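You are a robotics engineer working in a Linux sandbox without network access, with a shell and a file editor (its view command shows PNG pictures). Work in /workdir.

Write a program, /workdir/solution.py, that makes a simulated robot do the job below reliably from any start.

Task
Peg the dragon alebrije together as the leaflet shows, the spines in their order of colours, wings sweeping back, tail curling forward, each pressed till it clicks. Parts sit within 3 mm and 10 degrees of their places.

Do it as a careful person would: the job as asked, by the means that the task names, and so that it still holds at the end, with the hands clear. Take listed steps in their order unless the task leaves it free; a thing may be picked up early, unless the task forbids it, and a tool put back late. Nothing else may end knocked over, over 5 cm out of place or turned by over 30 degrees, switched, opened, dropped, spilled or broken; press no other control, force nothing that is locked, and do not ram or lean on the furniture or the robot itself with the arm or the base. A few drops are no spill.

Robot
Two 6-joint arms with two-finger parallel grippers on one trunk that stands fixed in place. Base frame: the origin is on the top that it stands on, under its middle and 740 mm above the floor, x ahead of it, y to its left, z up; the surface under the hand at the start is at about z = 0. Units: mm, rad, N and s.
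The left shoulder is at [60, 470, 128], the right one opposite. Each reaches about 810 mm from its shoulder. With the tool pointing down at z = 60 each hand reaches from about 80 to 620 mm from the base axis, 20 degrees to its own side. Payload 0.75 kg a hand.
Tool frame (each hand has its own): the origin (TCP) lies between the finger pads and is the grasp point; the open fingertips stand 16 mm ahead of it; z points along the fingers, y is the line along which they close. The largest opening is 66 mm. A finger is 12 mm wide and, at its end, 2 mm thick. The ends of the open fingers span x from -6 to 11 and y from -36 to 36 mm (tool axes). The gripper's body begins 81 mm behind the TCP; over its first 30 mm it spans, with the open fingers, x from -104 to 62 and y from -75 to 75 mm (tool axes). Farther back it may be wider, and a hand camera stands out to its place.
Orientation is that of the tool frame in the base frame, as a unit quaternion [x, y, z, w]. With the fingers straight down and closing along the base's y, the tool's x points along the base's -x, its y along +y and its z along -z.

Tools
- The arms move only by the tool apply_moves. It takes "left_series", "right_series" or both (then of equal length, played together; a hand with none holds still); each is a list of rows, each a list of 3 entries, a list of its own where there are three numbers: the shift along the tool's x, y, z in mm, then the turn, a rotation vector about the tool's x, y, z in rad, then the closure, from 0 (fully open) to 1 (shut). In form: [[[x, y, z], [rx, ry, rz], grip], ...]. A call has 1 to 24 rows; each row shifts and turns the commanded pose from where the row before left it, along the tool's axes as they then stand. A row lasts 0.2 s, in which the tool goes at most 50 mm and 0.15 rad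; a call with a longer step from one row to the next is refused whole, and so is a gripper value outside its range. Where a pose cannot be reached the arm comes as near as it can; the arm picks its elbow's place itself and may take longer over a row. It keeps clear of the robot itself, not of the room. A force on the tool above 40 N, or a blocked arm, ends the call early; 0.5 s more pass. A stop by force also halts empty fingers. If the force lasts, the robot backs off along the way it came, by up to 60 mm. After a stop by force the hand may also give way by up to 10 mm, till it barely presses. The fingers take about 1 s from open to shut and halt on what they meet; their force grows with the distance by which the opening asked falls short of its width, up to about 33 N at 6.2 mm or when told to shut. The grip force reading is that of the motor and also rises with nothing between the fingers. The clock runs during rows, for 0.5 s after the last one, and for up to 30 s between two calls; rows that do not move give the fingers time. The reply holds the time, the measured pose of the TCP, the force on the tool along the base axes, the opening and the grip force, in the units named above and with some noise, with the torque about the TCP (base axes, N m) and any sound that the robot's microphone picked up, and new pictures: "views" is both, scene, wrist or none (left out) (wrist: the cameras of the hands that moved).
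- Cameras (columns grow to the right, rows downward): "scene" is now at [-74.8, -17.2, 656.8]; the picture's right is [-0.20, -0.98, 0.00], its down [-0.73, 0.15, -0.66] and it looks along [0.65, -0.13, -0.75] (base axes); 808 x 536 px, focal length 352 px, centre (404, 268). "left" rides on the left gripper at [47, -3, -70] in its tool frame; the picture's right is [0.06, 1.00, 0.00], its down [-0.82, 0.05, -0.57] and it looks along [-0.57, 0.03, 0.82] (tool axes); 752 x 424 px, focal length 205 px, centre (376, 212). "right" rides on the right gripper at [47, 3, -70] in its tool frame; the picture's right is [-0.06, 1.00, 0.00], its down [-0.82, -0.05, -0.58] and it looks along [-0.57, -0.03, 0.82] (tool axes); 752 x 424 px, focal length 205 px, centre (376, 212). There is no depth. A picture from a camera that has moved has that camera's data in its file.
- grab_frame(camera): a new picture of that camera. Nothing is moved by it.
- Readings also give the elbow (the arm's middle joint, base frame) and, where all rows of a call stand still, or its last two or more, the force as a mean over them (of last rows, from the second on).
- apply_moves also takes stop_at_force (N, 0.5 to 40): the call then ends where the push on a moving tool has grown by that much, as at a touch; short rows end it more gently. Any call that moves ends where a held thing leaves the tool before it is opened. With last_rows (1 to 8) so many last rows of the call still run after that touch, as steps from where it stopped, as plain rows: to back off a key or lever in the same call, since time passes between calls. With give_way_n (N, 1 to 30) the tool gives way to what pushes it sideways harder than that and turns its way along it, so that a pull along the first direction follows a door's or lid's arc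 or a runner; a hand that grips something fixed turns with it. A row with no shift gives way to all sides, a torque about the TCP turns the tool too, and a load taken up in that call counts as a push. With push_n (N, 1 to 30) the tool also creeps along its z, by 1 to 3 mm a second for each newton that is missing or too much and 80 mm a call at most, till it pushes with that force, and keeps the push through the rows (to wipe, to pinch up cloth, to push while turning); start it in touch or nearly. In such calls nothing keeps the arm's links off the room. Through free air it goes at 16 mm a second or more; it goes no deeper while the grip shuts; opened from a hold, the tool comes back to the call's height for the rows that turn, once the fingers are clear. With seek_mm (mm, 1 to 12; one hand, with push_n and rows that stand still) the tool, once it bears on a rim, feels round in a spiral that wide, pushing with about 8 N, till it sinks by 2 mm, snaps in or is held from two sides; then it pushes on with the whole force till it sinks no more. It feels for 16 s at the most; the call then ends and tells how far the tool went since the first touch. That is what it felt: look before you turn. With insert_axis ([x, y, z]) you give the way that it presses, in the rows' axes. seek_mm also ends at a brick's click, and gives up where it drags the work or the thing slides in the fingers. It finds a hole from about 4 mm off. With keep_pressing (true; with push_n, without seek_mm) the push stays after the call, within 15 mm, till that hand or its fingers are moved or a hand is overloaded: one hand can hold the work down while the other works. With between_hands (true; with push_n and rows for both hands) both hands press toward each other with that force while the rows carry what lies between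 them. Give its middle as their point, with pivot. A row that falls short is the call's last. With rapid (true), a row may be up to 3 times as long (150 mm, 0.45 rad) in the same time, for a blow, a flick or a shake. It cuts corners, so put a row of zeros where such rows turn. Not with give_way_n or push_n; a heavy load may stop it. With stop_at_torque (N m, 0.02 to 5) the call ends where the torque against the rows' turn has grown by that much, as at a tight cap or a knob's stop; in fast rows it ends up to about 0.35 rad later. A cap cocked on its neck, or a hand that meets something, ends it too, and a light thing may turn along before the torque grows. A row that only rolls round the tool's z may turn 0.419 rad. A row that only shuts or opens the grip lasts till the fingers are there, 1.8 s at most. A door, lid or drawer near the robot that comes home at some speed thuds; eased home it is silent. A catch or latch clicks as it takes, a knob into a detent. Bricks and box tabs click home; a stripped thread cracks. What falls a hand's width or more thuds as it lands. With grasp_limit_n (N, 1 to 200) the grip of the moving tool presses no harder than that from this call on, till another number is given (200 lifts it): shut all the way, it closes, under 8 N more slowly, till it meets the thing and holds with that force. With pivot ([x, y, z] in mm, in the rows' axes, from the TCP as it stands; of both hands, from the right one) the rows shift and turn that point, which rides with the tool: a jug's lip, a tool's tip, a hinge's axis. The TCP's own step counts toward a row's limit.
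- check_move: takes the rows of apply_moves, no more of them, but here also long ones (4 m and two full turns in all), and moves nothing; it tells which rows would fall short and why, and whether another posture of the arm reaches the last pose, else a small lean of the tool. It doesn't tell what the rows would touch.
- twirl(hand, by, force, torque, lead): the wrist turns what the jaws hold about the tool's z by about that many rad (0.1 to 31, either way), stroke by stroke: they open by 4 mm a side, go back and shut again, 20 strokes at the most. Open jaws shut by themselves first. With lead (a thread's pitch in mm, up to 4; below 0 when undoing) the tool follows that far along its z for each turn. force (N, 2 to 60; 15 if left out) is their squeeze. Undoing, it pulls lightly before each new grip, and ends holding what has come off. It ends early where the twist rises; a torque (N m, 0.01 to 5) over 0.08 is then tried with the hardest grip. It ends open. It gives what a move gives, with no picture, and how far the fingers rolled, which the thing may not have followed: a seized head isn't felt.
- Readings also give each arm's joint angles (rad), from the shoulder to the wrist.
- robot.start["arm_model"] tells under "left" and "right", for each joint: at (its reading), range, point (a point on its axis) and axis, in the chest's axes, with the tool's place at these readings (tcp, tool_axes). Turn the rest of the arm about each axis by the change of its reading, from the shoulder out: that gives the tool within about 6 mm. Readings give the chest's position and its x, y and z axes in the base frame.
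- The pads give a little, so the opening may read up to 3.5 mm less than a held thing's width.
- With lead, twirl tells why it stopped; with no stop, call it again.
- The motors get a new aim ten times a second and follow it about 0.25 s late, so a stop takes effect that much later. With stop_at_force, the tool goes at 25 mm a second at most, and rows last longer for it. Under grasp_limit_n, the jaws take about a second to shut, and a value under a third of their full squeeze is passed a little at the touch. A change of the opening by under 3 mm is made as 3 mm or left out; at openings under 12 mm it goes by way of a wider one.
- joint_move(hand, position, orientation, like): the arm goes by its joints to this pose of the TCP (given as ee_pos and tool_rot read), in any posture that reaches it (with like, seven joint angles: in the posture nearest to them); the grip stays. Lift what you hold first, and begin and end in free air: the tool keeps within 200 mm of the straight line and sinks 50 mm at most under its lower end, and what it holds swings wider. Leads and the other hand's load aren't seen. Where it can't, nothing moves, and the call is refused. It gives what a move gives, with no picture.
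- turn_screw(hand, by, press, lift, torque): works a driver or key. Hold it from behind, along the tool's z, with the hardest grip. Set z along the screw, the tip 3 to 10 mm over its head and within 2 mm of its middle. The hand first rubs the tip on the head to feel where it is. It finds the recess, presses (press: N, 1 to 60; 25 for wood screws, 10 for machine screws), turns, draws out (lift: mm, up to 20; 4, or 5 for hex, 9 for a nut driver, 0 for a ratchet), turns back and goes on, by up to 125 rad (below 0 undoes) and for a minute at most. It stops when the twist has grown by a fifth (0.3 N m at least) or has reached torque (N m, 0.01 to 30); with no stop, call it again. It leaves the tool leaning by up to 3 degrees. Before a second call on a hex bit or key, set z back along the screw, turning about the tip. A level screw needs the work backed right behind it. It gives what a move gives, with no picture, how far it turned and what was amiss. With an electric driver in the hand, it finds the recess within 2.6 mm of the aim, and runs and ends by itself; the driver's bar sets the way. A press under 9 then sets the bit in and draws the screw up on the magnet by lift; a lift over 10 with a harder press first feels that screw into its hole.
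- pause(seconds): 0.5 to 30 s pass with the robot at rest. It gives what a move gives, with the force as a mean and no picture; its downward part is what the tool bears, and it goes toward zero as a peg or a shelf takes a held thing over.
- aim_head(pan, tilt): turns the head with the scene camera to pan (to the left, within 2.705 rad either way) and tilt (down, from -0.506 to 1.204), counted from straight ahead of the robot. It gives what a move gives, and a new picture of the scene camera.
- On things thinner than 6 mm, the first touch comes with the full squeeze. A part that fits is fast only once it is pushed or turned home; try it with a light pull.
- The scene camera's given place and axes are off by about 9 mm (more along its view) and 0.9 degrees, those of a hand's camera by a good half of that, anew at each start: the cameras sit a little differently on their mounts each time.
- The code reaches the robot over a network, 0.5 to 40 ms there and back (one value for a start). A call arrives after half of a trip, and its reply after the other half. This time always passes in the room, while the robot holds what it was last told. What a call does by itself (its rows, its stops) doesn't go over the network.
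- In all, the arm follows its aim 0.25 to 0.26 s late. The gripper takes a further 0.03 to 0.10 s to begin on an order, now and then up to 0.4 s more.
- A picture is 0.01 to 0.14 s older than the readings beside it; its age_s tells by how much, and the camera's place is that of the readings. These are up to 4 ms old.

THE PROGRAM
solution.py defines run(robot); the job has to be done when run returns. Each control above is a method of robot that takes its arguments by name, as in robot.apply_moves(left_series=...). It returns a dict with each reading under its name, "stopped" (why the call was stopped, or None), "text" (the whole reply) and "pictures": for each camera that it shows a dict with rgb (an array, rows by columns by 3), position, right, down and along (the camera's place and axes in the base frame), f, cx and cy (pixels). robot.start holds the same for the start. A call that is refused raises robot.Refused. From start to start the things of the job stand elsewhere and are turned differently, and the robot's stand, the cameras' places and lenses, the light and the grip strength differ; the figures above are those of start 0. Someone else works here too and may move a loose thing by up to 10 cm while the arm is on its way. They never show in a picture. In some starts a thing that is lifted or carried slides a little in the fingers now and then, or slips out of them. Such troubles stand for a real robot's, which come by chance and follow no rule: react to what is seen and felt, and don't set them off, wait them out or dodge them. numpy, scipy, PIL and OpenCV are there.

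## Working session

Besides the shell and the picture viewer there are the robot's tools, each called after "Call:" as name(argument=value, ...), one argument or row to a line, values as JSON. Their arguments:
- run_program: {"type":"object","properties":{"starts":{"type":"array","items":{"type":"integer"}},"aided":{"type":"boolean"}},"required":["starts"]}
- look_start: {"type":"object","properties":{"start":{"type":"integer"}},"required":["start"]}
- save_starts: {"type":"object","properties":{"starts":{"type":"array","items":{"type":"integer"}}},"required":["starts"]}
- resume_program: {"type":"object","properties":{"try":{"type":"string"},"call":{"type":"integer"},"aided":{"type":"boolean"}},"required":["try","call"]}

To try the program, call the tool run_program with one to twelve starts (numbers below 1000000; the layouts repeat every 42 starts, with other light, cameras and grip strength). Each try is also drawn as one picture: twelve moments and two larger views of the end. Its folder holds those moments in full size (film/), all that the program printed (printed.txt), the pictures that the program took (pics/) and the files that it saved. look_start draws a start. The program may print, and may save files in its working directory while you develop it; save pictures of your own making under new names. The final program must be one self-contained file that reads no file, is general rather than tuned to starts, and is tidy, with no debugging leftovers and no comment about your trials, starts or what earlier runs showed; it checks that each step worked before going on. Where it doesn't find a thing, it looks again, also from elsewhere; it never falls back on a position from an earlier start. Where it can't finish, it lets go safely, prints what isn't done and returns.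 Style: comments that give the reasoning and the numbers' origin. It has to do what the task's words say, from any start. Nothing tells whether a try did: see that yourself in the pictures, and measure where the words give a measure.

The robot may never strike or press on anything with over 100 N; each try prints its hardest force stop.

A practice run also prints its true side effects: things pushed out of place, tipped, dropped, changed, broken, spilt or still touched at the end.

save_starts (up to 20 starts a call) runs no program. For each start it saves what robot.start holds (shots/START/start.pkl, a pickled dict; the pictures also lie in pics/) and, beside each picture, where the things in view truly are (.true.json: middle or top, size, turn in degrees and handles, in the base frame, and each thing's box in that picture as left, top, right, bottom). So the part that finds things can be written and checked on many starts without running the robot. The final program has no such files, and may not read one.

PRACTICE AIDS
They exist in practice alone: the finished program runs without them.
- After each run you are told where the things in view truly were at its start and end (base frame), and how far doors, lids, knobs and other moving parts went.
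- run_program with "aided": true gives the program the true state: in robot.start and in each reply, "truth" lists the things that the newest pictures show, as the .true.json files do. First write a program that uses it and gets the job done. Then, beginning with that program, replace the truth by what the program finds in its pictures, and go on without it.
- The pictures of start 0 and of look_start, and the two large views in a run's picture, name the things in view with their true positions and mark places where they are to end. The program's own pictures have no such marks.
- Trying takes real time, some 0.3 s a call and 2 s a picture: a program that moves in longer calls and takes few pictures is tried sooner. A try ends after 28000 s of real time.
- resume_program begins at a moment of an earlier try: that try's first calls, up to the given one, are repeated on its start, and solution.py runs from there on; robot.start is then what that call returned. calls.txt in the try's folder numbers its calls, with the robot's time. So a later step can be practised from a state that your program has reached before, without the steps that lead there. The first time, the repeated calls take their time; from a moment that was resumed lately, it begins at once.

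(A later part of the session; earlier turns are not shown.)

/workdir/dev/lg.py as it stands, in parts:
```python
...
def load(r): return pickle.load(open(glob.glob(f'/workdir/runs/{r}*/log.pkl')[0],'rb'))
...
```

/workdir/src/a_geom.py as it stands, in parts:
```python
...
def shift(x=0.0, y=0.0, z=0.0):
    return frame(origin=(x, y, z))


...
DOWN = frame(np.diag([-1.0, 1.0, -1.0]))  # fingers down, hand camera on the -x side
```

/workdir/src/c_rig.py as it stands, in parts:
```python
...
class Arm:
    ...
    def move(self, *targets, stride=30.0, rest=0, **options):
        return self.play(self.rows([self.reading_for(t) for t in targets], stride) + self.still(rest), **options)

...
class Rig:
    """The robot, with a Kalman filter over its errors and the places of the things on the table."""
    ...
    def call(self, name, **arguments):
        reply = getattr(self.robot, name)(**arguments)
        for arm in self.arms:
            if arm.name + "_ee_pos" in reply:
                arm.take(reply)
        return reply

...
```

```bash
cd /workdir; cat src/c_rig.py
```

```text
# ---------------------------------------------------------------------------
# The arms, and what is learnt about their errors
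# ---------------------------------------------------------------------------


class Arm:
    """One arm. Its "read" poses are those of the motors; "true" ones are corrected by the cameras."""

    def __init__(self, rig, name, first):
        start = rig.robot.start
        model = start["arm_model"][name]
        points = np.array(model["point"], float)
        self.rig, self.name = rig, name
        self.side = 1 if name == "left" else -1
        self.errors = slice(first, first + 13)  # in the filter: 6 joint offsets, the camera's mount and lens
        self.shoulder = points[1] + start["chest position"]
        self.upper, self.fore = np.linalg.norm(points[3] - points[1]), np.linalg.norm(points[5] - points[3])
        self.hand = np.linalg.norm(model["tcp"] - points[5])
        upper = points[3] - points[1]
        self.crank = np.arctan2(upper @ np.cross(model["axis"][1], [0, 0, 1]), upper[2]) - model["at"][1]
        self.take(start)
        self.command, self.grip = self.read, 0.0
        self.mount = inv(self.read) @ camera_pose(start["pictures"][name])
        self.fingers = inv(self.mount)  # in the camera's frame

    def take(self, reply):
        axes = Rotation.from_quat(reply[self.name + "_tool_rot"]).as_matrix()
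        self.read = frame(axes, reply[self.name + "_ee_pos"])
        self.opening, self.angles = reply[self.name + "_grip_width"], list(reply[self.name + "_joint angles"])
        self.force = np.array(reply.get(self.name + "_mean force", reply[self.name + "_force"]), float)

    def forward(self, q):
        T = shift(*self.shoulder) @ turn(z=q[0]) @ turn(y=q[1] + self.crank) @ shift(z=self.upper)
        T = T @ turn(y=q[2] - self.crank) @ shift(z=self.fore)
        return T @ turn(z=q[3]) @ turn(y=q[4]) @ turn(z=q[5]) @ shift(z=self.hand)

    def joints(self, T):
        """Elbow-up joint angles for a pose; beyond reach, those of the stretched arm."""
        wrist = carry(T, [0, 0, -self.hand]) - self.shoulder
        bend = (wrist @ wrist - self.upper ** 2 - self.fore ** 2) / (2 * self.upper * self.fore)
        bend = np.arccos(np.clip(bend, -1, 1))
        lean = (np.arctan2(np.hypot(*wrist[:2]), wrist[2])
                - np.arctan2(self.fore * np.sin(bend), self.upper + self.fore * np.cos(bend)))
        azimuth = np.arctan2(wrist[1], wrist[0])
        M = (turn(z=azimuth) @ turn(y=lean + bend))[:3, :3].T @ T[:3, :3]
        return np.array([azimuth, lean - self.crank, bend + self.crank, np.arctan2(M[1, 2], M[0, 2]),
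                         np.arccos(np.clip(M[2, 2], -1, 1)), np.arctan2(M[2, 1], -M[2, 0])])

    def slack(self, T):
        """Least room (rad) to a joint's limit, the stretched elbow or the straight wrist."""
        q = self.joints(T)
        return min(q[1] + 1.8, 1.22 - q[1], q[2] - 0.4, 3.1 - q[2], 2.0 - abs(q[3]),
                   q[4] - 0.15, 2.199 - q[4], 3.05 - abs(q[5]))

    def camera(self, read=None, state=None):
        read = self.read if read is None else read
        error = (self.rig.state if state is None else state)[self.errors]
        q = self.joints(read)
        return self.forward(q + error[:6]) @ inv(self.forward(q)) @ read @ self.mount @ from6(error[6:12])

    def tool(self, read=None):
        return self.camera(read) @ self.fingers

    def reading_for(self, target):
        read = target
        for _ in range(3):
            read = read @ inv(self.tool(read)) @ target
        return read

    def view(self, picture):
        return View(picture, self.camera(), self.zoom)

    @property
    def zoom(self):
        return 1 + self.rig.state[self.errors][-1]

    def rows(self, goals, stride=30.0, swing=0.13):
        """Rows along straight lines through read poses; the wrist turns the way that its joints allow."""
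        rows, here = [], self.command
        for goal in goals:
            start, q0, q1 = here, self.joints(here), self.joints(goal)
            way = goal[:3, 3] - start[:3, 3]
            direct = np.linalg.norm(to6(inv(start) @ goal)[3:])
            by_joints = max(direct, abs(q1[5] - q0[5])) > 0.6

            def between(share):
                if by_joints:
                    return frame(self.forward(q0 + share * (q1 - q0))[:3, :3], start[:3, 3] + share * way)
                return start @ from6(share * to6(inv(start) @ goal))

            probe = [between(s) for s in np.linspace(0, 1, 9)]
            turning = 8 * max(np.linalg.norm(to6(inv(a) @ b)[3:]) for a, b in zip(probe, probe[1:]))
            count = int(max(np.linalg.norm(way) / stride, turning / swing)) + 1
            for k in range(1, count + 1):
                step = to6(inv(here) @ between(k / count))
                step[:3] = step[:3].round(1)  # as the robot rounds them
                rows.append([step[:3].tolist(), step[3:].tolist(), self.grip])
                here = here @ from6(step)
        return rows

    def still(self, count):
        return [[[0, 0, 0], [0, 0, 0], self.grip] for _ in range(count)]

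    def play(self, rows, look=False, **options):
        """Send rows, 24 to a call. After a stop, the command is taken to be where the tool is."""
        for k in range(0, len(rows), 24):
            views = "wrist" if look and k + 24 >= len(rows) else "none"
            reply = self.rig.call("apply_moves", views=views, **{self.name + "_series": rows[k:k + 24]}, **options)
            for row in rows[k:k + 24]:
                self.command = self.command @ from6(row[0] + row[1])
            if reply["stopped"]:
                self.command = self.read
                break
        return reply

    def move(self, *targets, stride=30.0, rest=0, **options):
        return self.play(self.rows([self.reading_for(t) for t in targets], stride) + self.still(rest), **options)

    def jump(self, command):
        """A short move by the joints. Unlike rows, which scatter by a millimetre, it repeats to 0.2 mm."""
        self.command = frame(command[:3, :3], command[:3, 3].round())  # the robot takes whole millimetres
        return self.rig.call("joint_move", hand=self.name, position=self.command[:3, 3].tolist(), like=self.angles,
                             orientation=Rotation.from_matrix(command[:3, :3]).as_quat().round(4).tolist())

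    def lower(self, command):
        """Come down on a pose from above and from one side, so that friction leaves the same lag each time."""
        out = command[:2, 3] - self.shoulder[:2]
        self.jump(shift(*4 * np.array([out[1], -out[0]]) / np.linalg.norm(out), 16) @ command)
        self.jump(command)

    def hover(self, target, point, within):
        """Bring the tool to a true pose, with its given point (tool frame) less than so many mm off sideways."""
        command, goal, log = self.reading_for(target), carry(target, point), []
        for attempt in range(7):
            self.lower(command)
            error, tilt = goal - carry(self.tool(), point), to6(target @ inv(self.tool()))[3:]
            log.append(error.round(1).tolist())
            if attempt < 2 and np.linalg.norm(tilt) > 0.012:
                command = frame(turn(*tilt)[:3, :3] @ command[:3, :3], self.command[:3, 3] + target[:3, 3] - self.tool()[:3, 3])
            elif np.linalg.norm(error[:2]) < within + 0.05 * attempt and abs(error[2]) < 1.5:
                break
            else:
                command = shift(*error) @ (self.command if attempt < 3 else command)
        dbg('  hover', log, np.degrees(tilt))

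    def rise(self, height, **options):
        """Straight up after a descent: shoulder, elbow and wrist first turn back through their friction."""
        q = self.joints(self.command)
        self.jump(shift(z=4) @ self.forward(q + [0, -0.015, -0.018, 0, 0.008, 0]) @ inv(self.forward(q)) @ self.command)
        dbg('  rise0', self.tool()[:3, 3])
        self.jump(shift(z=14) @ self.command)
        dbg('  rise1', self.tool()[:3, 3])
        return self.play(self.rows([shift(z=height - 18) @ self.command], 20), **options)

    def open_to(self, width, **options):
        self.grip = float(np.clip(1 - width / 66, 0, 1))
        return self.play(self.still(2), **options)

    def look(self):
        return self.play(self.still(1), look=True)["pictures"][self.name]


class Rig:
    """The robot, with a Kalman filter over its errors and the places of the things on the table."""
    SCENE = slice(26, 33)
    THINGS = {"dragon": slice(33, 36), "left board": slice(36, 39), "right board": slice(39, 42)}

    def __init__(self, robot):
        self.robot = robot
        self.state = np.zeros(42)
        # The stated errors: a few degrees over the joints, half a degree and some mm in a camera's mount.
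        arm = [0.015, 0.015, 0.015, 0.03, 0.03, 0.04] + [7] * 3 + [0.006] * 3 + [0.008]
        self.covariance = np.diag(np.array(arm * 2 + [9] * 3 + [0.016] * 3 + [0.008] + [30, 30, 0.2] * 3, float) ** 2)
        self.left, self.right = self.arms = Arm(self, "left", 0), Arm(self, "right", 13)

    def call(self, name, **arguments):
        reply = getattr(self.robot, name)(**arguments)
        for arm in self.arms:
            if arm.name + "_ee_pos" in reply:
                arm.take(reply)
        return reply

    def place(self, thing):
        return on_table(*self.state[self.THINGS[thing]])

    def forget(self, thing, T=None):
        """Treat a thing as moved, to T if that is given."""
        part = self.THINGS[thing]
        if T is not None:
            self.state[part] = T[0, 3], T[1, 3], yaw_of(T)
        self.covariance[part, :] = self.covariance[:, part] = 0
        self.covariance[part, part] = np.diag([30.0, 30.0, 0.2]) ** 2

    def update(self, eye, thing, seen, evidence):
        """Take in a thing's pose as seen in the frame of a camera (an arm's, or the head's).

        Returns False where it fits no flat place on the table, as when the thing is tilted.
        """
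        part, zoom, size = self.THINGS[thing], eye.zoom, len(self.state)

        def misfit(x):
            change = to6(inv(eye.camera(state=x) @ from6(x[size:]) @ seen) @ on_table(*x[part]))
            return evidence @ np.r_[change, (1 + x[eye.errors][-1]) / zoom - 1, 1]

        # A single camera pose scatters by about 0.3 mm and 0.1 degrees round the model.
        scatter = np.diag([0.35] * 3 + [0.002] * 3) ** 2
        for moved in (False, True):
            if moved:
                self.forget(thing, eye.camera() @ seen)
            x = self.state
            for _ in range(2):
                r, J = jacobian(misfit, np.r_[x, np.zeros(6)])
                H = J[:, :size]
                r = r + H @ (self.state - x)
                S = H @ self.covariance @ H.T + J[:, size:] @ scatter @ J[:, size:].T + np.eye(7)
                gain = self.covariance @ H.T @ np.linalg.inv(S)
                x = self.state - gain @ r
            if r @ np.linalg.solve(S, r) < 27:  # chi-square of 7 values, passed once in 3000
                self.state, self.covariance = x, self.covariance - gain @ S @ gain.T
                return True
        return False

    def spread(self, eye, thing):
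        """Standard deviations of a thing's expected pose before a camera, allowing for a small push."""
        part, T = self.THINGS[thing], inv(eye.camera()) @ self.place(thing)
        _, J = jacobian(lambda x: to6(inv(eye.camera(state=x) @ T) @ on_table(*x[part])), self.state)
        return np.sqrt(np.diag(J @ self.covariance @ J.T) + np.array([8, 8, 0.7, 0.004, 0.004, 0.05]) ** 2)
```

```bash
cd /workdir; cat dev/e_common.py dev/mk.sh dev/dbg.py dev/e8.py dev/e10.py dev/sh.py
```

```text
def aim(point,yaw,pitch=0.0,distance=170.0,above=0.3):
    T=turn(z=yaw)@DOWN@turn(y=pitch);a=0.61-above
    return shift(*(np.array(point)-carry(T,np.array([47,0,-70.])+distance*np.array([-np.sin(a),0,np.cos(a)]))))@T
def observe(rig,arm,thing,paint=None,pic=None,reach=15):
    view=arm.view(pic or arm.look());sp=rig.spread(arm,thing);T=rig.place(thing)
    r=(paint.fit(view,T,sp,reach) if paint else fit_slots(view,T,sp)) if thing=='dragon' else fit_board(view,T,sp,reach*1.5)
    if r is None: dbg('not seen',thing);return T
    Z=inv(view.pose)@r[0];ok=rig.update(arm,thing,Z,r[1]);dbg(arm.name,thing,'innov',d6(inv(T)@r[0]),ok,'->',rig.state[rig.THINGS[thing]]*[1,1,57.3],round(arm.zoom,4))
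    return arm.camera()@Z
def setup(robot):
    rig=Rig(robot);TT=robot.start['truth'];g=lambda n:[t for t in TT if t['name']==n][0]
    t=g('dragon body');rig.forget('dragon',on_table(*t['centre'][:2],np.radians(t['yaw'])))
    t=g('purple spine');rig.forget('left board',on_table(*t['centre'][:2],np.radians(t['yaw']))@shift(0,-30))
    t=g('green tail');rig.forget('right board',on_table(*t['centre'][:2],np.radians(t['yaw']))@shift(-67.3,-30))
    paint=Paint()
    for arm in rig.arms: arm.move(shift(260,arm.side*330,250)@DOWN)
    for arm in rig.arms:
        D=rig.place('dragon');ya=yaw_of(D);ya=wrap(ya+np.pi/2) if abs(wrap(ya+np.pi/2))<np.pi/2 else wrap(ya-np.pi/2)
        shots=[]
        for k,(s,dy,pitch,dist) in enumerate(((-20,0,0,180),(-20,-0.5*arm.side,-0.35,200))):
            V=aim(carry(D,[s,0,100]),ya+dy,pitch,dist)
            while arm.slack(V)<0.1: V=shift(0,arm.side*10,-3)@V
            arm.move(V);pic=arm.look()
            T=observe(rig,arm,'dragon',pic=pic);shots.append((pic,arm.opening))
            if T is not None: paint.learn(arm.view(pic),T)
        B=rig.place(arm.name+' board');arm.move(shift(260,arm.side*330,250)@DOWN)
        for dy,pitch,w in((0,0,66),(np.pi/2,0,40),(0,-0.4,66)):
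            arm.grip=1-w/66;arm.move(aim(carry(B,[0,0,18]),yaw_of(B)+dy,pitch,255 if arm.side<0 else 200))
            pic=arm.look();shots.append((pic,arm.opening))
            observe(rig,arm,arm.name+' board',pic=pic)
        F=find_fingers([(View(p,arm.mount,arm.zoom),w) for p,w in shots]);arm.fingers=inv(arm.mount)@F;dbg('fingers',d6(F),'cal',np.degrees(rig.state[arm.errors][:6]),d6(arm.mount@from6(rig.state[arm.errors][6:12])@arm.fingers))
    return rig,paint

def pick(rig,L,xy,G,opening=30,clear=130):
    name=L.name+' board';B=rig.place(name);L.open_to(opening);part=B@shift(*xy,18)
    L.move(shift(z=clear)@part@G,shift(z=50)@part@G,rest=1);B=observe(rig,L,name);part=B@shift(*xy,18)
    L.hover(part@G,[0,0,0],0.9)
    held=inv(L.tool())@part;L.open_to(0);dbg('closed',L.opening,L.force,d6(G@held),d6(inv(part@G)@L.tool()),L.tool()[:3,3])
    held=inv(G)@shift(*(to6(G@held)[:3]*[1,0,1]))
    L.rise(clear+20);return held
def put(rig,L,paint,slot,held,flip=np.eye(4),clear=75,forces=(8,13,18,24,30),helper=None):
    D=rig.place('dragon');tip=carry(held,[0,0,-14])
    S=lambda:D@shift(*SLOTS[slot])
    tgt=lambda x,y,h:S()@shift(x,y,h+14)@flip@inv(held)
    rep=lambda:carry(inv(S()),carry(L.tool(),tip))
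    L.move(tgt(0,0,clear),tgt(0,0,28),rest=1)
    for x,y in ((0,0),(0,0),(1.7,0),(-1.7,0),(0,1.7),(0,-1.7)):
        D=observe(rig,L,'dragon',paint)
        L.hover(tgt(x,y,3),tip,0.55);c=L.command;p0=rep()
        if helper: helper.look()
        L.jump(shift(z=-(p0[2]+6.5))@c);p1=rep();f1=L.force
        L.jump(shift(z=-3)@L.command);p2=rep();dbg('PECK',slot,(x,y),p0,p1,p2,f1,L.force)
        if helper: helper.look()
        if p2[2]<-4.5: break
        L.rise(25)
    else: return False
    c=L.command
    for f in forces:
        r=L.play(L.still(6),push_n=f);dbg('press',f,rep(),L.force,L.opening)
        if 'snap' in r['text']: break
    L.jump(shift(z=min(0,max(rep()[2],-15)-p2[2]))@c);dbg('unload',rep(),L.force);L.open_to(26);dbg('open',rep(),L.force)
    L.rise(clear);return True
def lookat(point,direction,distance,up=(0,0,1),above=0.5):
    # camera at distance from the point, looking along direction; camera side of the hand toward up
    d=np.array(direction,float);d/=np.linalg.norm(d);x=np.array(up,float)-d*(d@up);x/=np.linalg.norm(x)
    T=frame(np.c_[x,np.cross(d,x),d])@turn(y=0.61-above)
    return shift(*(np.array(point)-distance*d-carry(T,[47,0,-70.])))@T
#!/bin/bash
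# mk.sh exp.py : experiment build
cd /workdir; cat src/a_geom.py src/b_vision.py src/c_rig.py "$@" dev/dbg.py > solution.py; python3 -m py_compile solution.py

# ---- development aids (not in the final file) ----
import pickle as _pk, traceback as _tb
np.set_printoptions(precision=2,suppress=True,linewidth=220)
_LOG=[];_TXT=open('dbg.txt','w');_ST={'t':0,'n':0}
def dbg(*a): print(f"[{_ST['n']} {_ST['t']:.0f}]",*a,file=_TXT,flush=True)
def d6(T): v=to6(T); v[3:]=np.degrees(v[3:]); return v
_call=Rig.call
def _logged(self,name,**kw):
    rep=_call(self,name,**kw);_ST['t']=rep.get('time',_ST['t']);_ST['n']+=name not in('grab_frame','check_move')
    d={k:v for k,v in rep.items() if k!='pictures'};d.update(call=name,n=_ST['n'],kw={k:v for k,v in kw.items() if 'series' not in k})
    d['pictures']={c:{**p,'rgb':cv2.imencode('.png',np.asarray(p['rgb']))[1]} for c,p in rep.get('pictures',{}).items()}
    d['cam']={a.name:a.camera() for a in self.arms};d['tool']={a.name:a.tool() for a in self.arms};d['zoom']={a.name:a.zoom for a in self.arms};d['state']=self.state.copy();d['cmd0']={a.name:a.command.copy() for a in self.arms};d['rows']={k:v for k,v in kw.items() if 'series' in k}
    _LOG.append(d)
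    extra=[l for l in rep['text'].split('\n') if not l.startswith(('time','left_','right_','left j','right j','chest','head','taken','stops so far','hardest','left joints','right joints'))]
    if extra or rep.get('stopped'): dbg('REPLY',rep.get('stopped'),extra)
    if d['pictures']: dbg('PIC',sum(len(e['pictures']) for e in _LOG)-1,*d['pictures'])
    _ST['rig']=self
    return rep
Rig.call=_logged
_run=run
def run(robot):
    try: _run(robot)
    except Exception: dbg(_tb.format_exc()); print(_tb.format_exc()[-600:])
    finally: _pk.dump(_LOG,open('log.pkl','wb'))
SP=[(-50,30),(-25,-30),(50,30),(75,-30),(-75,-30),(0,30),(25,-30)]
def run(robot):
    rig,paint=setup(robot);L,R=rig.arms
    R.move(shift(230,-330,230)@DOWN)
    G=shift(z=21)@DOWN@shift(-2.5,0,0)
    for slot,xy in enumerate(SP):
        dbg('==== slot',slot)
        held=pick(rig,L,xy,G)
        if not put(rig,L,paint,slot,held): break
    L.move(shift(230,330,230)@DOWN)
def run(robot):
    rig,paint=setup(robot);L,R=rig.arms
    show=shift(260,-60,290)@DOWN
    V=lookat([260,-60,280],[0,-1,-0.25],135);dbg('slack',L.slack(V),R.slack(show))
    L.move(shift(0,60,30)@V,V,rest=1)
    for name,xy,slot,z,op,lean in (('wing',(-77,45),13,23,20,4),('tail',(50,30),11,28,28,3),('horn',(75,-35),7,21,28,0),('ear',(-75,-35),10,21,24,0)):
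        dbg('====',name)
        G=shift(z=z)@DOWN@shift(-2.5,0,0)
        held=pick(rig,R,xy,G,op,135)
        if name in('wing','tail'): R.look()
        R.move(shift(0,-100,0)@show,show,rest=2);L.look();R.look()
        dbg('held',d6(held),'part',d6(R.tool()@held))
        held=held@shift(z=-7)@turn(y=np.radians(lean))@shift(z=7)
        L.move(shift(0,120,30)@V)
        R.move(shift(0,-30,-40)@show)
        put(rig,R,paint,slot,held,clear=110,forces=(8,13,18,24,30) if name=='wing' else (4,8,13))
        observe(rig,R,'dragon',paint)
        R.move(shift(260,-200,260)@DOWN);L.move(V,rest=1)
# sh.py run cols width crop(x0,y0,x1,y1|-) ids...
from lg import *
import sys
P=pics(load(sys.argv[1]));ids=[int(a) for a in sys.argv[5:]]
c=None if sys.argv[4]=='-' else [int(a) for a in sys.argv[4].split(',')]
mont([bgr(P[i][2])[c[1]:c[3],c[0]:c[2]] if c else bgr(P[i][2]) for i in ids],int(sys.argv[2]),int(sys.argv[3]),'/workdir/tmp/m.png',ids)
```

```bash
cd /workdir; ls runs; cat dev/lg.py dev/mont.py dev/rect.py dev/core.py; ls shots/3 shots/3/pics; python3 -c "
import json;d=json.load(open('shots/3/pics/000_scene.true.json'));print(json.dumps(d)[:3500])"
```

```text
002_start1
005_start6
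006_start6
007_start3
008_start6
009_start6
010_start6
011_start6
012_start6
013_start6
014_start3
015_start6
016_start3
017_start3
018_start3
019_start3
020_start3
021_start3
022_start3
023_start3
024_start38
025_start36
026_start36
027_start36
028_start36
029_start16
import pickle,numpy as np,cv2,glob
from mont import mont
np.set_printoptions(precision=2,suppress=True,linewidth=200)
def load(r): return pickle.load(open(glob.glob(f'/workdir/runs/{r}*/log.pkl')[0],'rb'))
class Pic(dict):
    def __getitem__(s,k):
        v=dict.__getitem__(s,k)
        return cv2.imdecode(v,1) if k=='rgb' and v.ndim<3 else v
def pics(L): return [(d,c,Pic(p)) for d in L for c,p in d['pictures'].items()]
def bgr(p): return np.ascontiguousarray(p['rgb'][:,:,::-1])
import sys,cv2,numpy as np
def mont(files,cols,w,out,labels=None):
    ims=[]
    for i,f in enumerate(files):
        im=cv2.imread(f) if isinstance(f,str) else f
        h=int(round(im.shape[0]*w/im.shape[1])); im=cv2.resize(im,(w,h),interpolation=cv2.INTER_AREA if w<im.shape[1] else cv2.INTER_CUBIC)
        if labels: cv2.putText(im,str(labels[i]),(4,16),0,0.5,(0,255,255),1)
        ims.append(im)
    H=max(i.shape[0] for i in ims)
    ims=[np.pad(i,((0,H-i.shape[0]),(0,0),(0,0))) for i in ims]
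    while len(ims)%cols: ims.append(np.zeros_like(ims[0]))
    cv2.imwrite(out,np.vstack([np.hstack(ims[i:i+cols]) for i in range(0,len(ims),cols)]))
from core import *
def rect(e,T,x0,x1,z0,z1,k=5,y=0,grid=10):
    v=vw(e);x,z=np.meshgrid(np.arange(x0*k,x1*k)/k,np.arange(z1*k,z0*k,-1)/k)
    im=v.sample(v.project(np.stack([x,0*x+y,z],-1),T))[...,::-1].astype(np.uint8).copy();ov=im.copy()
    for g in range(-200,200,grid):
        cv2.line(ov,((g-x0)*k,0),((g-x0)*k,2000),(255,255,0) if g else (255,0,0),1);cv2.line(ov,(0,(z1-g)*k),(2000,(z1-g)*k),(255,255,0) if g else (255,0,0),1)
    im=cv2.addWeighted(im,.65,ov,.35,0)
    for g in range(-200,200,2*grid):
        cv2.putText(im,str(g),((g-x0)*k+2,12),0,.4,(255,255,255));cv2.putText(im,str(g),(1,(z1-g)*k-2),0,.4,(255,255,255))
    return im
def grid(ims,cols,out='/workdir/tmp/m.png'):
    H=max(i.shape[0] for i in ims);ims=[np.pad(i,((0,H-i.shape[0]+2),(0,2),(0,0))) for i in ims]
    rows=[np.hstack(ims[i:i+cols]) for i in range(0,len(ims),cols)];W=max(r.shape[1] for r in rows)
    cv2.imwrite(out,np.vstack([np.pad(r,((0,0),(0,W-r.shape[1]),(0,0))) for r in rows]))
import glob
for _f in sorted(glob.glob('/workdir/src/[a-z]_*.py')): exec(compile(open(_f).read(),_f,'exec'))
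import pickle,time
from mont import mont
from lg import load,pics,bgr
def readpose(d,h): return frame(Rotation.from_quat(d[h+'_tool_rot']).as_matrix(),d[h+'_ee_pos'])
def d6(T): v=to6(T); v[3:]=np.degrees(v[3:]); return v
def vw(e):
    d,c,p=e; return View(p,d['cam'][c],d['zoom'][c]) if c!='scene' else View(p,camera_pose(p))
class Canvas:
    def __init__(s,v,k=2): s.k=k;s.v=v;s.im=cv2.resize(np.ascontiguousarray(v.rgb[...,::-1]).astype(np.uint8),None,fx=k,fy=k,interpolation=cv2.INTER_CUBIC)
    def px(s,uv): return np.rint(((np.array(uv)+.5)*s.k-.5)*16).astype(np.int32)
    def poly(s,X,T=np.eye(4),col=(0,0,255),closed=True): cv2.polylines(s.im,[s.px(s.v.project(np.array(X,float),T))],closed,col,1,cv2.LINE_AA,4);return s
    def dots(s,uv,col=(0,255,0),r=1):
        for p in s.px(uv): cv2.circle(s.im,(int(p[0]),int(p[1])),r*16,col,-1,cv2.LINE_AA,4)
        return s
    def crop(s,x0,y0,x1,y1): return s.im[y0*s.k:y1*s.k,x0*s.k:x1*s.k]
shots/3:
pics
start.pkl

shots/3/pics:
000_left.json
000_left.png
000_left.true.json
000_right.json
000_right.png
000_right.true.json
000_scene.json
000_scene.png
000_scene.true.json
{"time_s": 0.0, "things": [{"name": "dragon body", "centre": [241.0, -11.0, 62.0], "size": [321.0, 141.0, 124.0], "yaw": -166.0, "tilt": 0, "foot_top_z": [0.0, 124.0], "box": [370, 187, 469, 372]}, {"name": "red spine", "centre": [277.0, 299.0, 28.0], "size": [21.0, 8.0, 48.0], "yaw": -76.0, "tilt": 0, "foot_top_z": [4.0, 52.0], "box": [231, 262, 245, 275]}, {"name": "orange spine", "centre": [225.0, 260.0, 31.0], "size": [21.0, 8.0, 54.0], "yaw": -76.0, "tilt": 0, "foot_top_z": [4.0, 58.0], "box": [247, 286, 262, 301]}, {"name": "yellow spine", "centre": [301.0, 202.0, 34.0], "size": [21.0, 8.0, 59.0], "yaw": -76.0, "tilt": 0, "foot_top_z": [4.0, 63.0], "box":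 [287, 246, 301, 263]}, {"name": "green spine", "centre": [249.0, 163.0, 35.0], "size": [21.0, 8.0, 61.0], "yaw": -76.0, "tilt": 0, "foot_top_z": [4.0, 65.0], "box": [306, 271, 320, 288]}, {"name": "blue spine", "centre": [212.0, 308.0, 34.0], "size": [21.0, 8.0, 59.0], "yaw": -76.0, "tilt": 0, "foot_top_z": [4.0, 63.0], "box": [216, 292, 233, 308]}, {"name": "purple spine", "centre": [289.0, 250.0, 31.0], "size": [21.0, 8.0, 54.0], "yaw": -76.0, "tilt": 0, "foot_top_z": [4.0, 58.0], "box": [259, 253, 273, 269]}, {"name": "pink spine", "centre": [237.0, 211.0, 28.0], "size": [21.0, 8.0, 48.0], "yaw": -76.0, "tilt": 0, "foot_top_z": [4.0, 52.0], "box": [278, 281, 291, 294]}, {"name": "white horn", "centre": [209.0, -376.0, 34.0], "size": [12.0, 12.0, 60.0], "yaw": -59.0, "tilt": 0, "foot_top_z": [4.0, 64.0], "box": [624, 288, 642, 304]}, {"name": "yellow ear", "centre": [158.0, -291.0, 39.0], "size": [26.0, 7.0, 70.0], "yaw": -59.0, "tilt": 0, "foot_top_z": [4.0, 74.0], "box": [580, 315, 600, 334]}, {"name": "orange wing", "centre": [208.0, -298.0, 56.0], "size": [89.0, 7.0, 106.0], "yaw": -59.0, "tilt": 4, "foot_top_z": [0.0, 112.0], "box": [562, 265, 623, 315]}, {"name": "white horn", "centre": [235.0, -419.0, 34.0], "size": [12.0, 12.0, 60.0], "yaw": -59.0, "tilt": 0, "foot_top_z": [4.0, 64.0], "box": [644, 274, 663, 290]}, {"name": "yellow ear", "centre": [183.0, -334.0, 39.0], "size": [26.0, 7.0, 70.0], "yaw": -59.0, "tilt": 0, "foot_top_z": [4.0, 74.0], "box": [602, 300, 623, 318]}, {"name": "orange wing", "centre": [243.0, -277.0, 56.0], "size": [89.0, 7.0, 106.0], "yaw": -59.0, "tilt": 4, "foot_top_z": [0.0, 112.0], "box": [546, 247, 603, 297]}, {"name": "green tail", "centre": [287.0, -379.0, 63.0], "size": [47.0, 12.0, 118.0], "yaw": -59.0, "tilt": 3, "foot_top_z":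 [2.0, 123.0], "box": [605, 225, 651, 270]}, {"name": "spine drying board", "centre": [260.0, 243.0, 9.0], "size": [200.0, 120.0, 18.0], "yaw": -76.0, "tilt": 0, "foot_top_z": [0.0, 18.0], "box": [212, 241, 333, 329]}]}
```

View /workdir/start0/pics/000_scene.png

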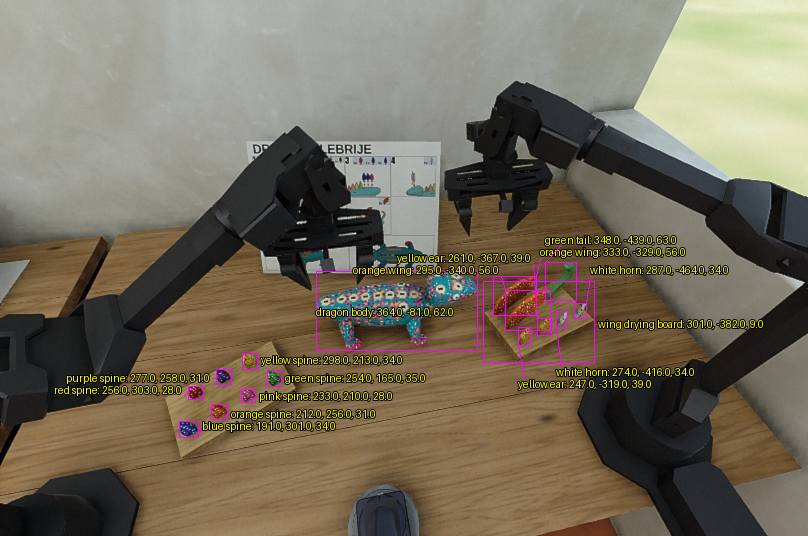

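```bash
cd /workdir; cat dev/e9.py; grep -v PIC runs/024*/dbg.txt | tail -n 12 | cut -c1-260; python3 - <<'E'
import json,glob
for s in range(42):
    d={}
    for c in ('scene','left','right'):
        for t in json.load(open(f'shots/{s}/pics/000_{c}.true.json'))['things']: d[t['name']]=t
    f=lambda n:(f"{d[n]['centre'][0]:.0f},{d[n]['centre'][1]:.0f},{d[n]['yaw']:.0f}" if n in d else '-')
    lf=[n for n in d if 'leaf' in n]
    print(s,f('dragon body'),'|',f('spine drying board'),'|',f('wing drying board'),'|',f(lf[0]) if lf else '-',[n for n in d if not any(k in n for k in('spine','horn','ear','wing','tail','dragon','leaf'))] or '')
E
```

```text
def run(robot):
    rig,paint=setup(robot);L,R=rig.arms
    L.move(shift(230,330,230)@DOWN);B=rig.place('right board')
    for p,yaw,pitch in (((-45,110,165),-np.pi/2,0),((60,100,175),-np.pi/2,0),((-45,-70,130),np.pi/2,0),((50,-70,130),np.pi/2,0),((-45,-55,165),np.pi/2,0)):
        V=B@shift(*p)@turn(z=yaw)@DOWN@turn(y=pitch)
        dbg('view',p,V[:3,3],R.slack(V),R.joints(V))
        if R.slack(V)<0.03: continue
        R.move(shift(z=200-R.tool()[2,3])@R.tool(),shift(z=200-V[2,3])@V,V,rest=1);observe(rig,R,'right board')
[22 41] right right board innov [ 0.38 -1.19 -0.13 -0.32  0.13 -0.04] True -> [ 261.13 -318.17  -70.09] 1.0
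[24 45] right right board innov [ 2.82 -0.76  0.22  0.37 -0.21 -0.  ] True -> [ 264.49 -318.97  -68.3 ] 1.0005
[24 45] fingers [ 3.84 -0.19  7.69  0.17  0.02 -0.25] cal [ 0.09 -0.1  -0.28 -3.49 -0.57 -1.98] [ 2.35 -0.28  0.97  0.34  0.19 -0.3 ]
[25 48] view (-45, 110, 165) [ 350.05 -236.48  165.  ] 0.2071959391533822 [ 0.68  0.06  1.7   0.    1.37 -2.84]
[28 58] not seen right board
[28 58] view (60, 100, 175) [ 379.59 -337.73  175.  ] -0.07819555085052388 [ 0.39 -0.03  1.78  0.    1.39 -3.13]
[28 58] view (-45, -70, 130) [ 182.81 -303.06  130.  ] 0.7588693362413963 [ 0.94 -0.45  2.34  0.    1.25  0.56]
[31 66] right right board innov [-0.01 -0.13 -0.3  -0.03  0.22  0.06] True -> [ 264.98 -319.13  -68.42] 0.9988
[31 66] view (50, -70, 130) [ 217.95 -391.32  130.  ] 0.68016559971029 [ 0.46 -0.57  2.42  0.    1.29  0.08]
[33 70] right right board innov [ 0.33  0.57  0.11  0.04  0.07 -0.09] True -> [ 265.16 -319.41  -68.27] 0.9995
[33 70] view (-45, -55, 165) [ 196.75 -297.51  165.  ] 0.828370599376957 [ 0.9  -0.44  2.21  0.    1.37  0.52]
[35 73] right right board innov [-0.21  0.1  -0.37  0.01  0.    0.03] True -> [ 265.19 -319.41  -68.31] 0.9993
0 364,-81,84 | - | 301,-382,-75 | - 
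1 179,27,-81 | 236,338,-92 | - | - 
2 203,-167,176 | - | 305,-384,-74 | - 
3 241,-11,-166 | 260,243,-76 | - | - 
4 240,33,144 | - | - | 543,118,-96 
5 291,-23,79 | - | 247,-352,-67 | - 
6 296,48,103 | 314,351,-87 | - | - 
7 298,-7,69 | 297,366,-116 | - | - 
8 276,-155,-14 | - | 388,-394,-55 | - 
9 219,-46,51 | 395,277,-99 | - | - 
10 292,-106,74 | - | 305,-420,-126 | - 
11 252,61,158 | 297,365,-100 | - | - 
12 299,32,95 | 243,338,-93 | - | - 
13 276,20,-145 | 330,326,-104 | - | - 
14 305,-84,157 | 217,230,-93 | - | - 
15 174,-52,106 | - | - | 479,-39,-86 
16 251,11,-160 | - | - | 556,3,-85 
17 304,37,-134 | 322,382,-105 | - | - 
18 259,49,155 | 308,341,-113 | - | - 
19 272,45,23 | 359,383,-100 | - | - 
20 252,-147,-18 | - | 352,-435,-79 | - 
21 228,88,-131 | 292,413,-90 | - | - 
22 238,2,-116 | - | - | 535,-55,-90 
23 261,-41,36 | 278,271,-123 | - | - 
24 220,-120,123 | - | 347,-440,-94 | - 
25 282,15,154 | 239,284,-80 | - | - 
26 273,-23,-109 | 254,347,-78 | - | - 
27 280,-50,-102 | - | - | 589,-48,-75 
28 280,-55,136 | - | 234,-402,-65 | - 
29 223,-2,128 | 244,311,-61 | - | - 
30 252,-58,-87 | - | - | 485,9,-98 
31 236,-104,50 | - | 317,-411,-98 | - 
32 324,-4,-117 | - | 445,-341,-58 | - 
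33 203,-15,66 | - | - | 580,-36,-93 
34 249,49,-129 | 286,358,-88 | - | - 
35 251,52,-47 | - | 278,-291,-99 | - 
36 239,-75,-4 | 453,214,-120 | - | - 
37 276,-98,-127 | - | 358,-413,-79 | - 
38 314,95,-161 | 301,377,-54 | - | - 
39 241,-72,-158 | - | 376,-335,-70 | - 
40 232,41,147 | 225,379,-100 | - | - 
41 221,-112,-69 | - | 315,-431,-115 | - 
```

```bash
cd /workdir; grep -l "138" dev/*.py; cat dev/e3.py | head -c 2500; for r in 012 013; do ls runs/$r*; grep -v PIC runs/$r*/dbg.txt | tail -n 8 | cut -c1-200; done; python3 -c "
import pickle;s=pickle.load(open('shots/3/start.pkl','rb'));print(s.keys());print(s['arm_model']['left']);print(s['text'][:100])"
```

```text
dev/e2.py
def run(robot):
    rig=Rig(robot);L,R=rig.arms
    top=shift(230,40,215)@turn(z=0.3)@DOWN
    R.play(R.rows([shift(260,-330,250)@DOWN]))
    L.play(L.rows([shift(z=30)@top,top])+L.still(2))
    def go(*steps):
        rows=[];c=L.command
        for j,a in steps:
            e=np.zeros(6);e[j]=a*1e-3;q=L.joints(c);g=L.forward(q+e)@inv(L.forward(q))@c
            v=to6(inv(c)@g);v[:3]=v[:3].round(1);rows.append([v[:3].tolist(),v[3:].tolist(),0.0]);c=c@from6(v)
        L.play(rows)
    for j,big in((0,20),(1,45),(2,50),(3,30),(4,35)):
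        q=L.joints(L.read);p0=L.read[:3,3].copy();c0=L.joints(L.command)[j];l0=c0-q[j]
        J=jacobian(lambda a:L.forward(a)[:3,3],q)[1][:,j];side=[]
        def lag():
            d=L.read[:3,3]-p0;a=d@J/(J@J);side.append(np.linalg.norm(d-a*J))
            return round(1e3*(l0+L.joints(L.command)[j]-c0-a),1)
        o=[]
        for k in range(14): go((j,big/12));o.append(lag())
        dbg(j,'small +',*o);o=[]
        for k in range(20): go((j,-big/12));o.append(lag())
        dbg(j,'small -',*o);o=[];u=[]
        for k in range(7): go((j,big));o.append(lag());go((j,-big));u.append(lag())
        dbg(j,'big +',*o,'-',*u);o=[]
        for k in range(7): go((j,-big),(j,0),(j,big+.3*k));o.append(lag())
        dbg(j,'loop +',*o,'side %.1f'%max(side))
calls.txt
dbg.txt
film
film.png
log.pkl
pics
printed.txt
solution.py
[129 147] 2 stop std [0.1  0.35 0.39 0.04 0.03 0.  ] diffstd [0.15 0.42 0.67 0.07 0.05 0.  ] first [-0.08 -3.79 13.9  -1.02 -0.15 -0.06] last [-0.01 -1.99 51.4  -1.02 -0.15 -0.06]
[129 147]    x [-0.08 -0.11 -0.33 -0.2  -0.17  0.03  0.07 -0.29 -0.13 -0.11 -0.08 -0.06] y [-3.79 -3.7  -3.35 -3.41 -3.51 -2.82 -2.6  -3.13 -2.97 -3.38 -3.48 -2.85] z [13.9 16.3 17.4 19.5 20.7 22.9 24
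[140 156] push1 std [0.04 0.05 0.38 0.04 0.01 0.04] diffstd [0.05 0.1  0.64 0.05 0.01 0.05] first [-0.39 -3.47 10.9  -1.02 -0.15 -0.06] last [-0.44 -2.96 15.4  -1.02 -0.15 -0.06]
[140 156]    x [-0.39 -0.49 -0.42 -0.42 -0.39 -0.33 -0.33 -0.38 -0.38 -0.44] y [-3.47 -3.5  -3.38 -3.38 -3.47 -3.35 -3.35 -3.15 -3.15 -2.96] z [10.9 12.1 12.  12.  12.9 12.8 12.8 14.  13.9 15.4]
[173 185] loop std [0.39 0.41 1.38 0.17 0.06 0.16] diffstd [0.56 0.66 2.24 0.29 0.09 0.24] first [ 0.73 -2.7  13.   -0.58  0.03  0.39] last [ 0.34 -1.78  8.5  -0.19 -0.26  0.28]
[173 185]    x [ 0.73  1.29 -0.11  0.01  1.41  1.38  0.99  0.94  0.95  0.58  0.8   0.66] y [-2.7  -3.16 -2.34 -2.4  -1.87 -0.73 -1.16 -2.01 -1.38 -1.18 -0.9  -1.79] z [13.  12.5 14.7 11.5  9.4 11.5  9
[206 240] loop slow std [0.31 0.33 0.9  0.1  0.09 0.08] diffstd [0.41 0.45 1.54 0.16 0.12 0.12] first [ 0.28 -2.95 12.7  -0.81 -0.01  0.17] last [-1.15  1.01 16.   -0.44 -0.18 -0.06]
[206 240]    x [ 0.28  0.5   0.14  0.04 -0.07 -0.96 -0.64 -0.3  -0.32  0.03 -0.48 -0.66] y [-2.95 -1.94 -2.47 -2.5  -1.8  -1.97 -1.66 -0.72 -0.31 -0.1  -0.46  0.11] z [12.7 12.1 11.9 14.8 11.9 13.6 13
calls.txt
dbg.txt
film
film.png
log.pkl
pics
printed.txt
solution.py
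[95 158] diag x [-0.34 -0.3  -0.42 -0.95 -0.75 -0.81 -0.71 -0.29  1.1   1.3 ] 
 y [-0.94 -0.72 -0.34 -1.34 -0.96 -0.77 -0.43 -0.4  -0.5   0.19] 
 z [48.1 48.5 50.3 46.9 46.2 47.  48.7 48.2 49.1 48.3] 
 qstd [0.67 0.62 3.51 0.66 2.03 1.1 ]
[135 189] rot x [ 0.71  0.25 -0.39 -1.06 -0.89 -0.43 -1.27 -0.78 -1.05 -0.33] 
 y [-0.62 -1.49 -1.79 -2.   -1.53 -2.33 -1.65 -0.87 -1.69 -1.99] 
 z [49.7 51.4 50.4 49.6 51.5 51.6 53.2 53.6 50.4 50.4] 
 qstd [1.25 1.48 4.01 2.81 3.56 4.24]
dict_keys(['stopped', 'text', 'time', 'left_ee_pos', 'left_tool_rot', 'left_force', 'left_ft_torque', 'left_grip_width', 'left_finger_force', 'left_joint angles', 'left_elbow', 'right_ee_pos', 'right_tool_rot', 'right_force', 'right_ft_torque', 'right_grip_width', 'right_finger_force', 'right_joint angles', 'right_elbow', 'chest position', 'chest axes', 'head pan, tilt', 'pictures', 'arm_model'])
{'at': [0.91438, 0.35867, 0.0, 0.9533, -0.00017, 1.84743, 0.9074], 'range': [[-3.05433, 3.05433], [-1.81514, 1.22173], [0.0, 0.0], [0.03491, 3.10669], [-3.05433, 3.05433], [-1.8326, 2.19911], [-3.05433, 3.05433]], 'point': [[60.0, 470.0, -48.0], [60.0, 470.0, 0.0], [60.0, 470.0, 0.0], [158.3, 342.4, 260.0], [276.3, 189.3, 311.2], [335.3, 112.7, 336.8], [334.2, 114.2, 232.1]], 'axis': [[0.0, 0.0, -1.0], [0.7921, 0.6103, 0.0], [0.0, 0.0, 0.0], [0.7921, 0.6103, 0.0], [-0.59, 0.7657, -0.256], [0.7921, 0.6104, 0.0002], [0.0108, -0.0142, 0.9998]], 'slides': [False, False, False, False, False, False, False], 'tcp': [333.2, 115.5, 137.1], 'tool_axes': [[-0.9999, 0.006, 0.0101], [0.0061, 0.9999, 0.0142], [-0.01, 0.0142, -0.9998]]}
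time: 0.0
left_ee_pos: [333.1, 115.3, 265.0]
left_tool_rot: [0.004, 1.0, 0.007, -0.005]
left_force: 
```

```bash
cd /workdir; grep -n -B3 -A10 "138" dev/e2.py | cut -c1-260 | head -c 3000; for r in 009 010 011; do grep -v PIC runs/$r*/dbg.txt | grep -i -n "drag\|dragon" | tail -n 4 | cut -c1-200; done
cat > dev/e12.py <<'E'
def run(robot):
    rig=Rig(robot);L,R=rig.arms
    for a in rig.arms: a.move(shift(290,a.side*470,300)@DOWN)
    rig.call('aim_head',pan=0.0,tilt=1.0)
E
dev/mk.sh dev/e_common.py dev/e12.py
```

```text
34-    for k in range(7): R.play(R.rows([shift(0,0,-3)@R.command])+R.still(3));dbg('head',d6(inv(T)@R.tool())[:3],R.force)
35-    observe(rig,R,'dragon',paint);R.move(shift(z=80)@T);R.move(shift(230,-250,250)@turn(z=np.pi/2)@DOWN)
36-    # drag by the tail end
37:    L.open_to(66);G=shift(138,0,62)@flip@DOWN
38-    goto(L,shift(z=130)@D@G,shift(z=60)@D@G,rest=1);D=observe(rig,L,'dragon',paint)
39-    settle(L,shift(z=25)@D@G,tol=1);settle(L,D@G,tol=1);L.open_to(0);dbg('dragon grip',L.opening,L.force);D=observe(rig,L,'dragon',paint)
40-    H=inv(D)@L.tool();nudge(L,shift(z=1)@D@H)
41-    lag=inv(L.reading_for(L.tool()))@L.command
42-    for k in range(1,5):
43-        Dk=shift(-70*k/4,-10*k/4)@D@turn(z=np.radians(12*k))
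44-        L.play(L.rows([L.reading_for(Dk@H)@lag],stride=6,swing=0.04));rig.forget('dragon',L.tool()@inv(H));E=observe(rig,L,'dragon',paint);dbg('drag',d6(inv(Dk)@E),d6(inv(H)@inv(E)@L.tool()),L.force,L.opening)
45-    L.open_to(66);L.move(shift(z=100)@L.tool());observe(rig,L,'dragon',paint)
1:[4 7] left dragon innov [ 4.45 -7.17 -6.39  1.91  0.32 -1.7 ] True -> [312.04  59.21 101.56] 1.001
2:[6 10] left dragon innov [-7.97 -1.87  5.01 -0.34 -0.39  0.13] True -> [297.89  50.55 103.17] 1.0005
8:[15 27] right dragon innov [ 6.23 -4.28  5.36 -0.49 -1.61 -0.57] True -> [296.95  50.34 103.28] 1.0007
9:[17 30] right dragon innov [ 1.39  1.78  1.14  0.02 -0.2   0.22] True -> [295.03  49.05 103.2 ] 1.0008
54:[78 103] left dragon innov [-0.3  -0.18 -0.22 -0.05  0.07 -0.06] True -> [293.44  48.44 103.32] 1.0019
58:[82 107] left dragon innov [-0.11 -0.4   0.02 -0.08  0.05  0.03] True -> [293.42  48.46 103.31] 1.0021
62:[86 111] left dragon innov [-0.15  0.   -0.21 -0.06  0.03 -0.03] True -> [293.39  48.48 103.32] 1.0025
64:[90 115] left dragon innov [-0.15 -0.06  0.22  0.03  0.05  0.11] True -> [293.38  48.47 103.32] 1.0024
225:[177 237] drag [-0.24 -8.57  2.74 -0.05 -1.98  0.31] [ 2.44 -0.19 -0.52 -0.62 -3.03 -0.35] [-1.5   7.58 -2.82] 47.6
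226:[179 241] left dragon innov [ 0.88  2.07  2.35 -0.1  -1.76 -0.56] False -> [233.38  43.85 150.17] 1.0004
227:[179 241] drag [-2.45 -9.02  2.41 -0.08 -1.81 -0.59] [ 2.5  -0.28 -0.35 -0.48 -3.08 -0.68] [ 0.09  7.92 -3.15] 47.6
228:[182 245] left dragon innov [ 2.57  0.32  0.12 -0.05  0.06  0.03] True -> [230.81  44.8  150.2 ] 1.0005
```

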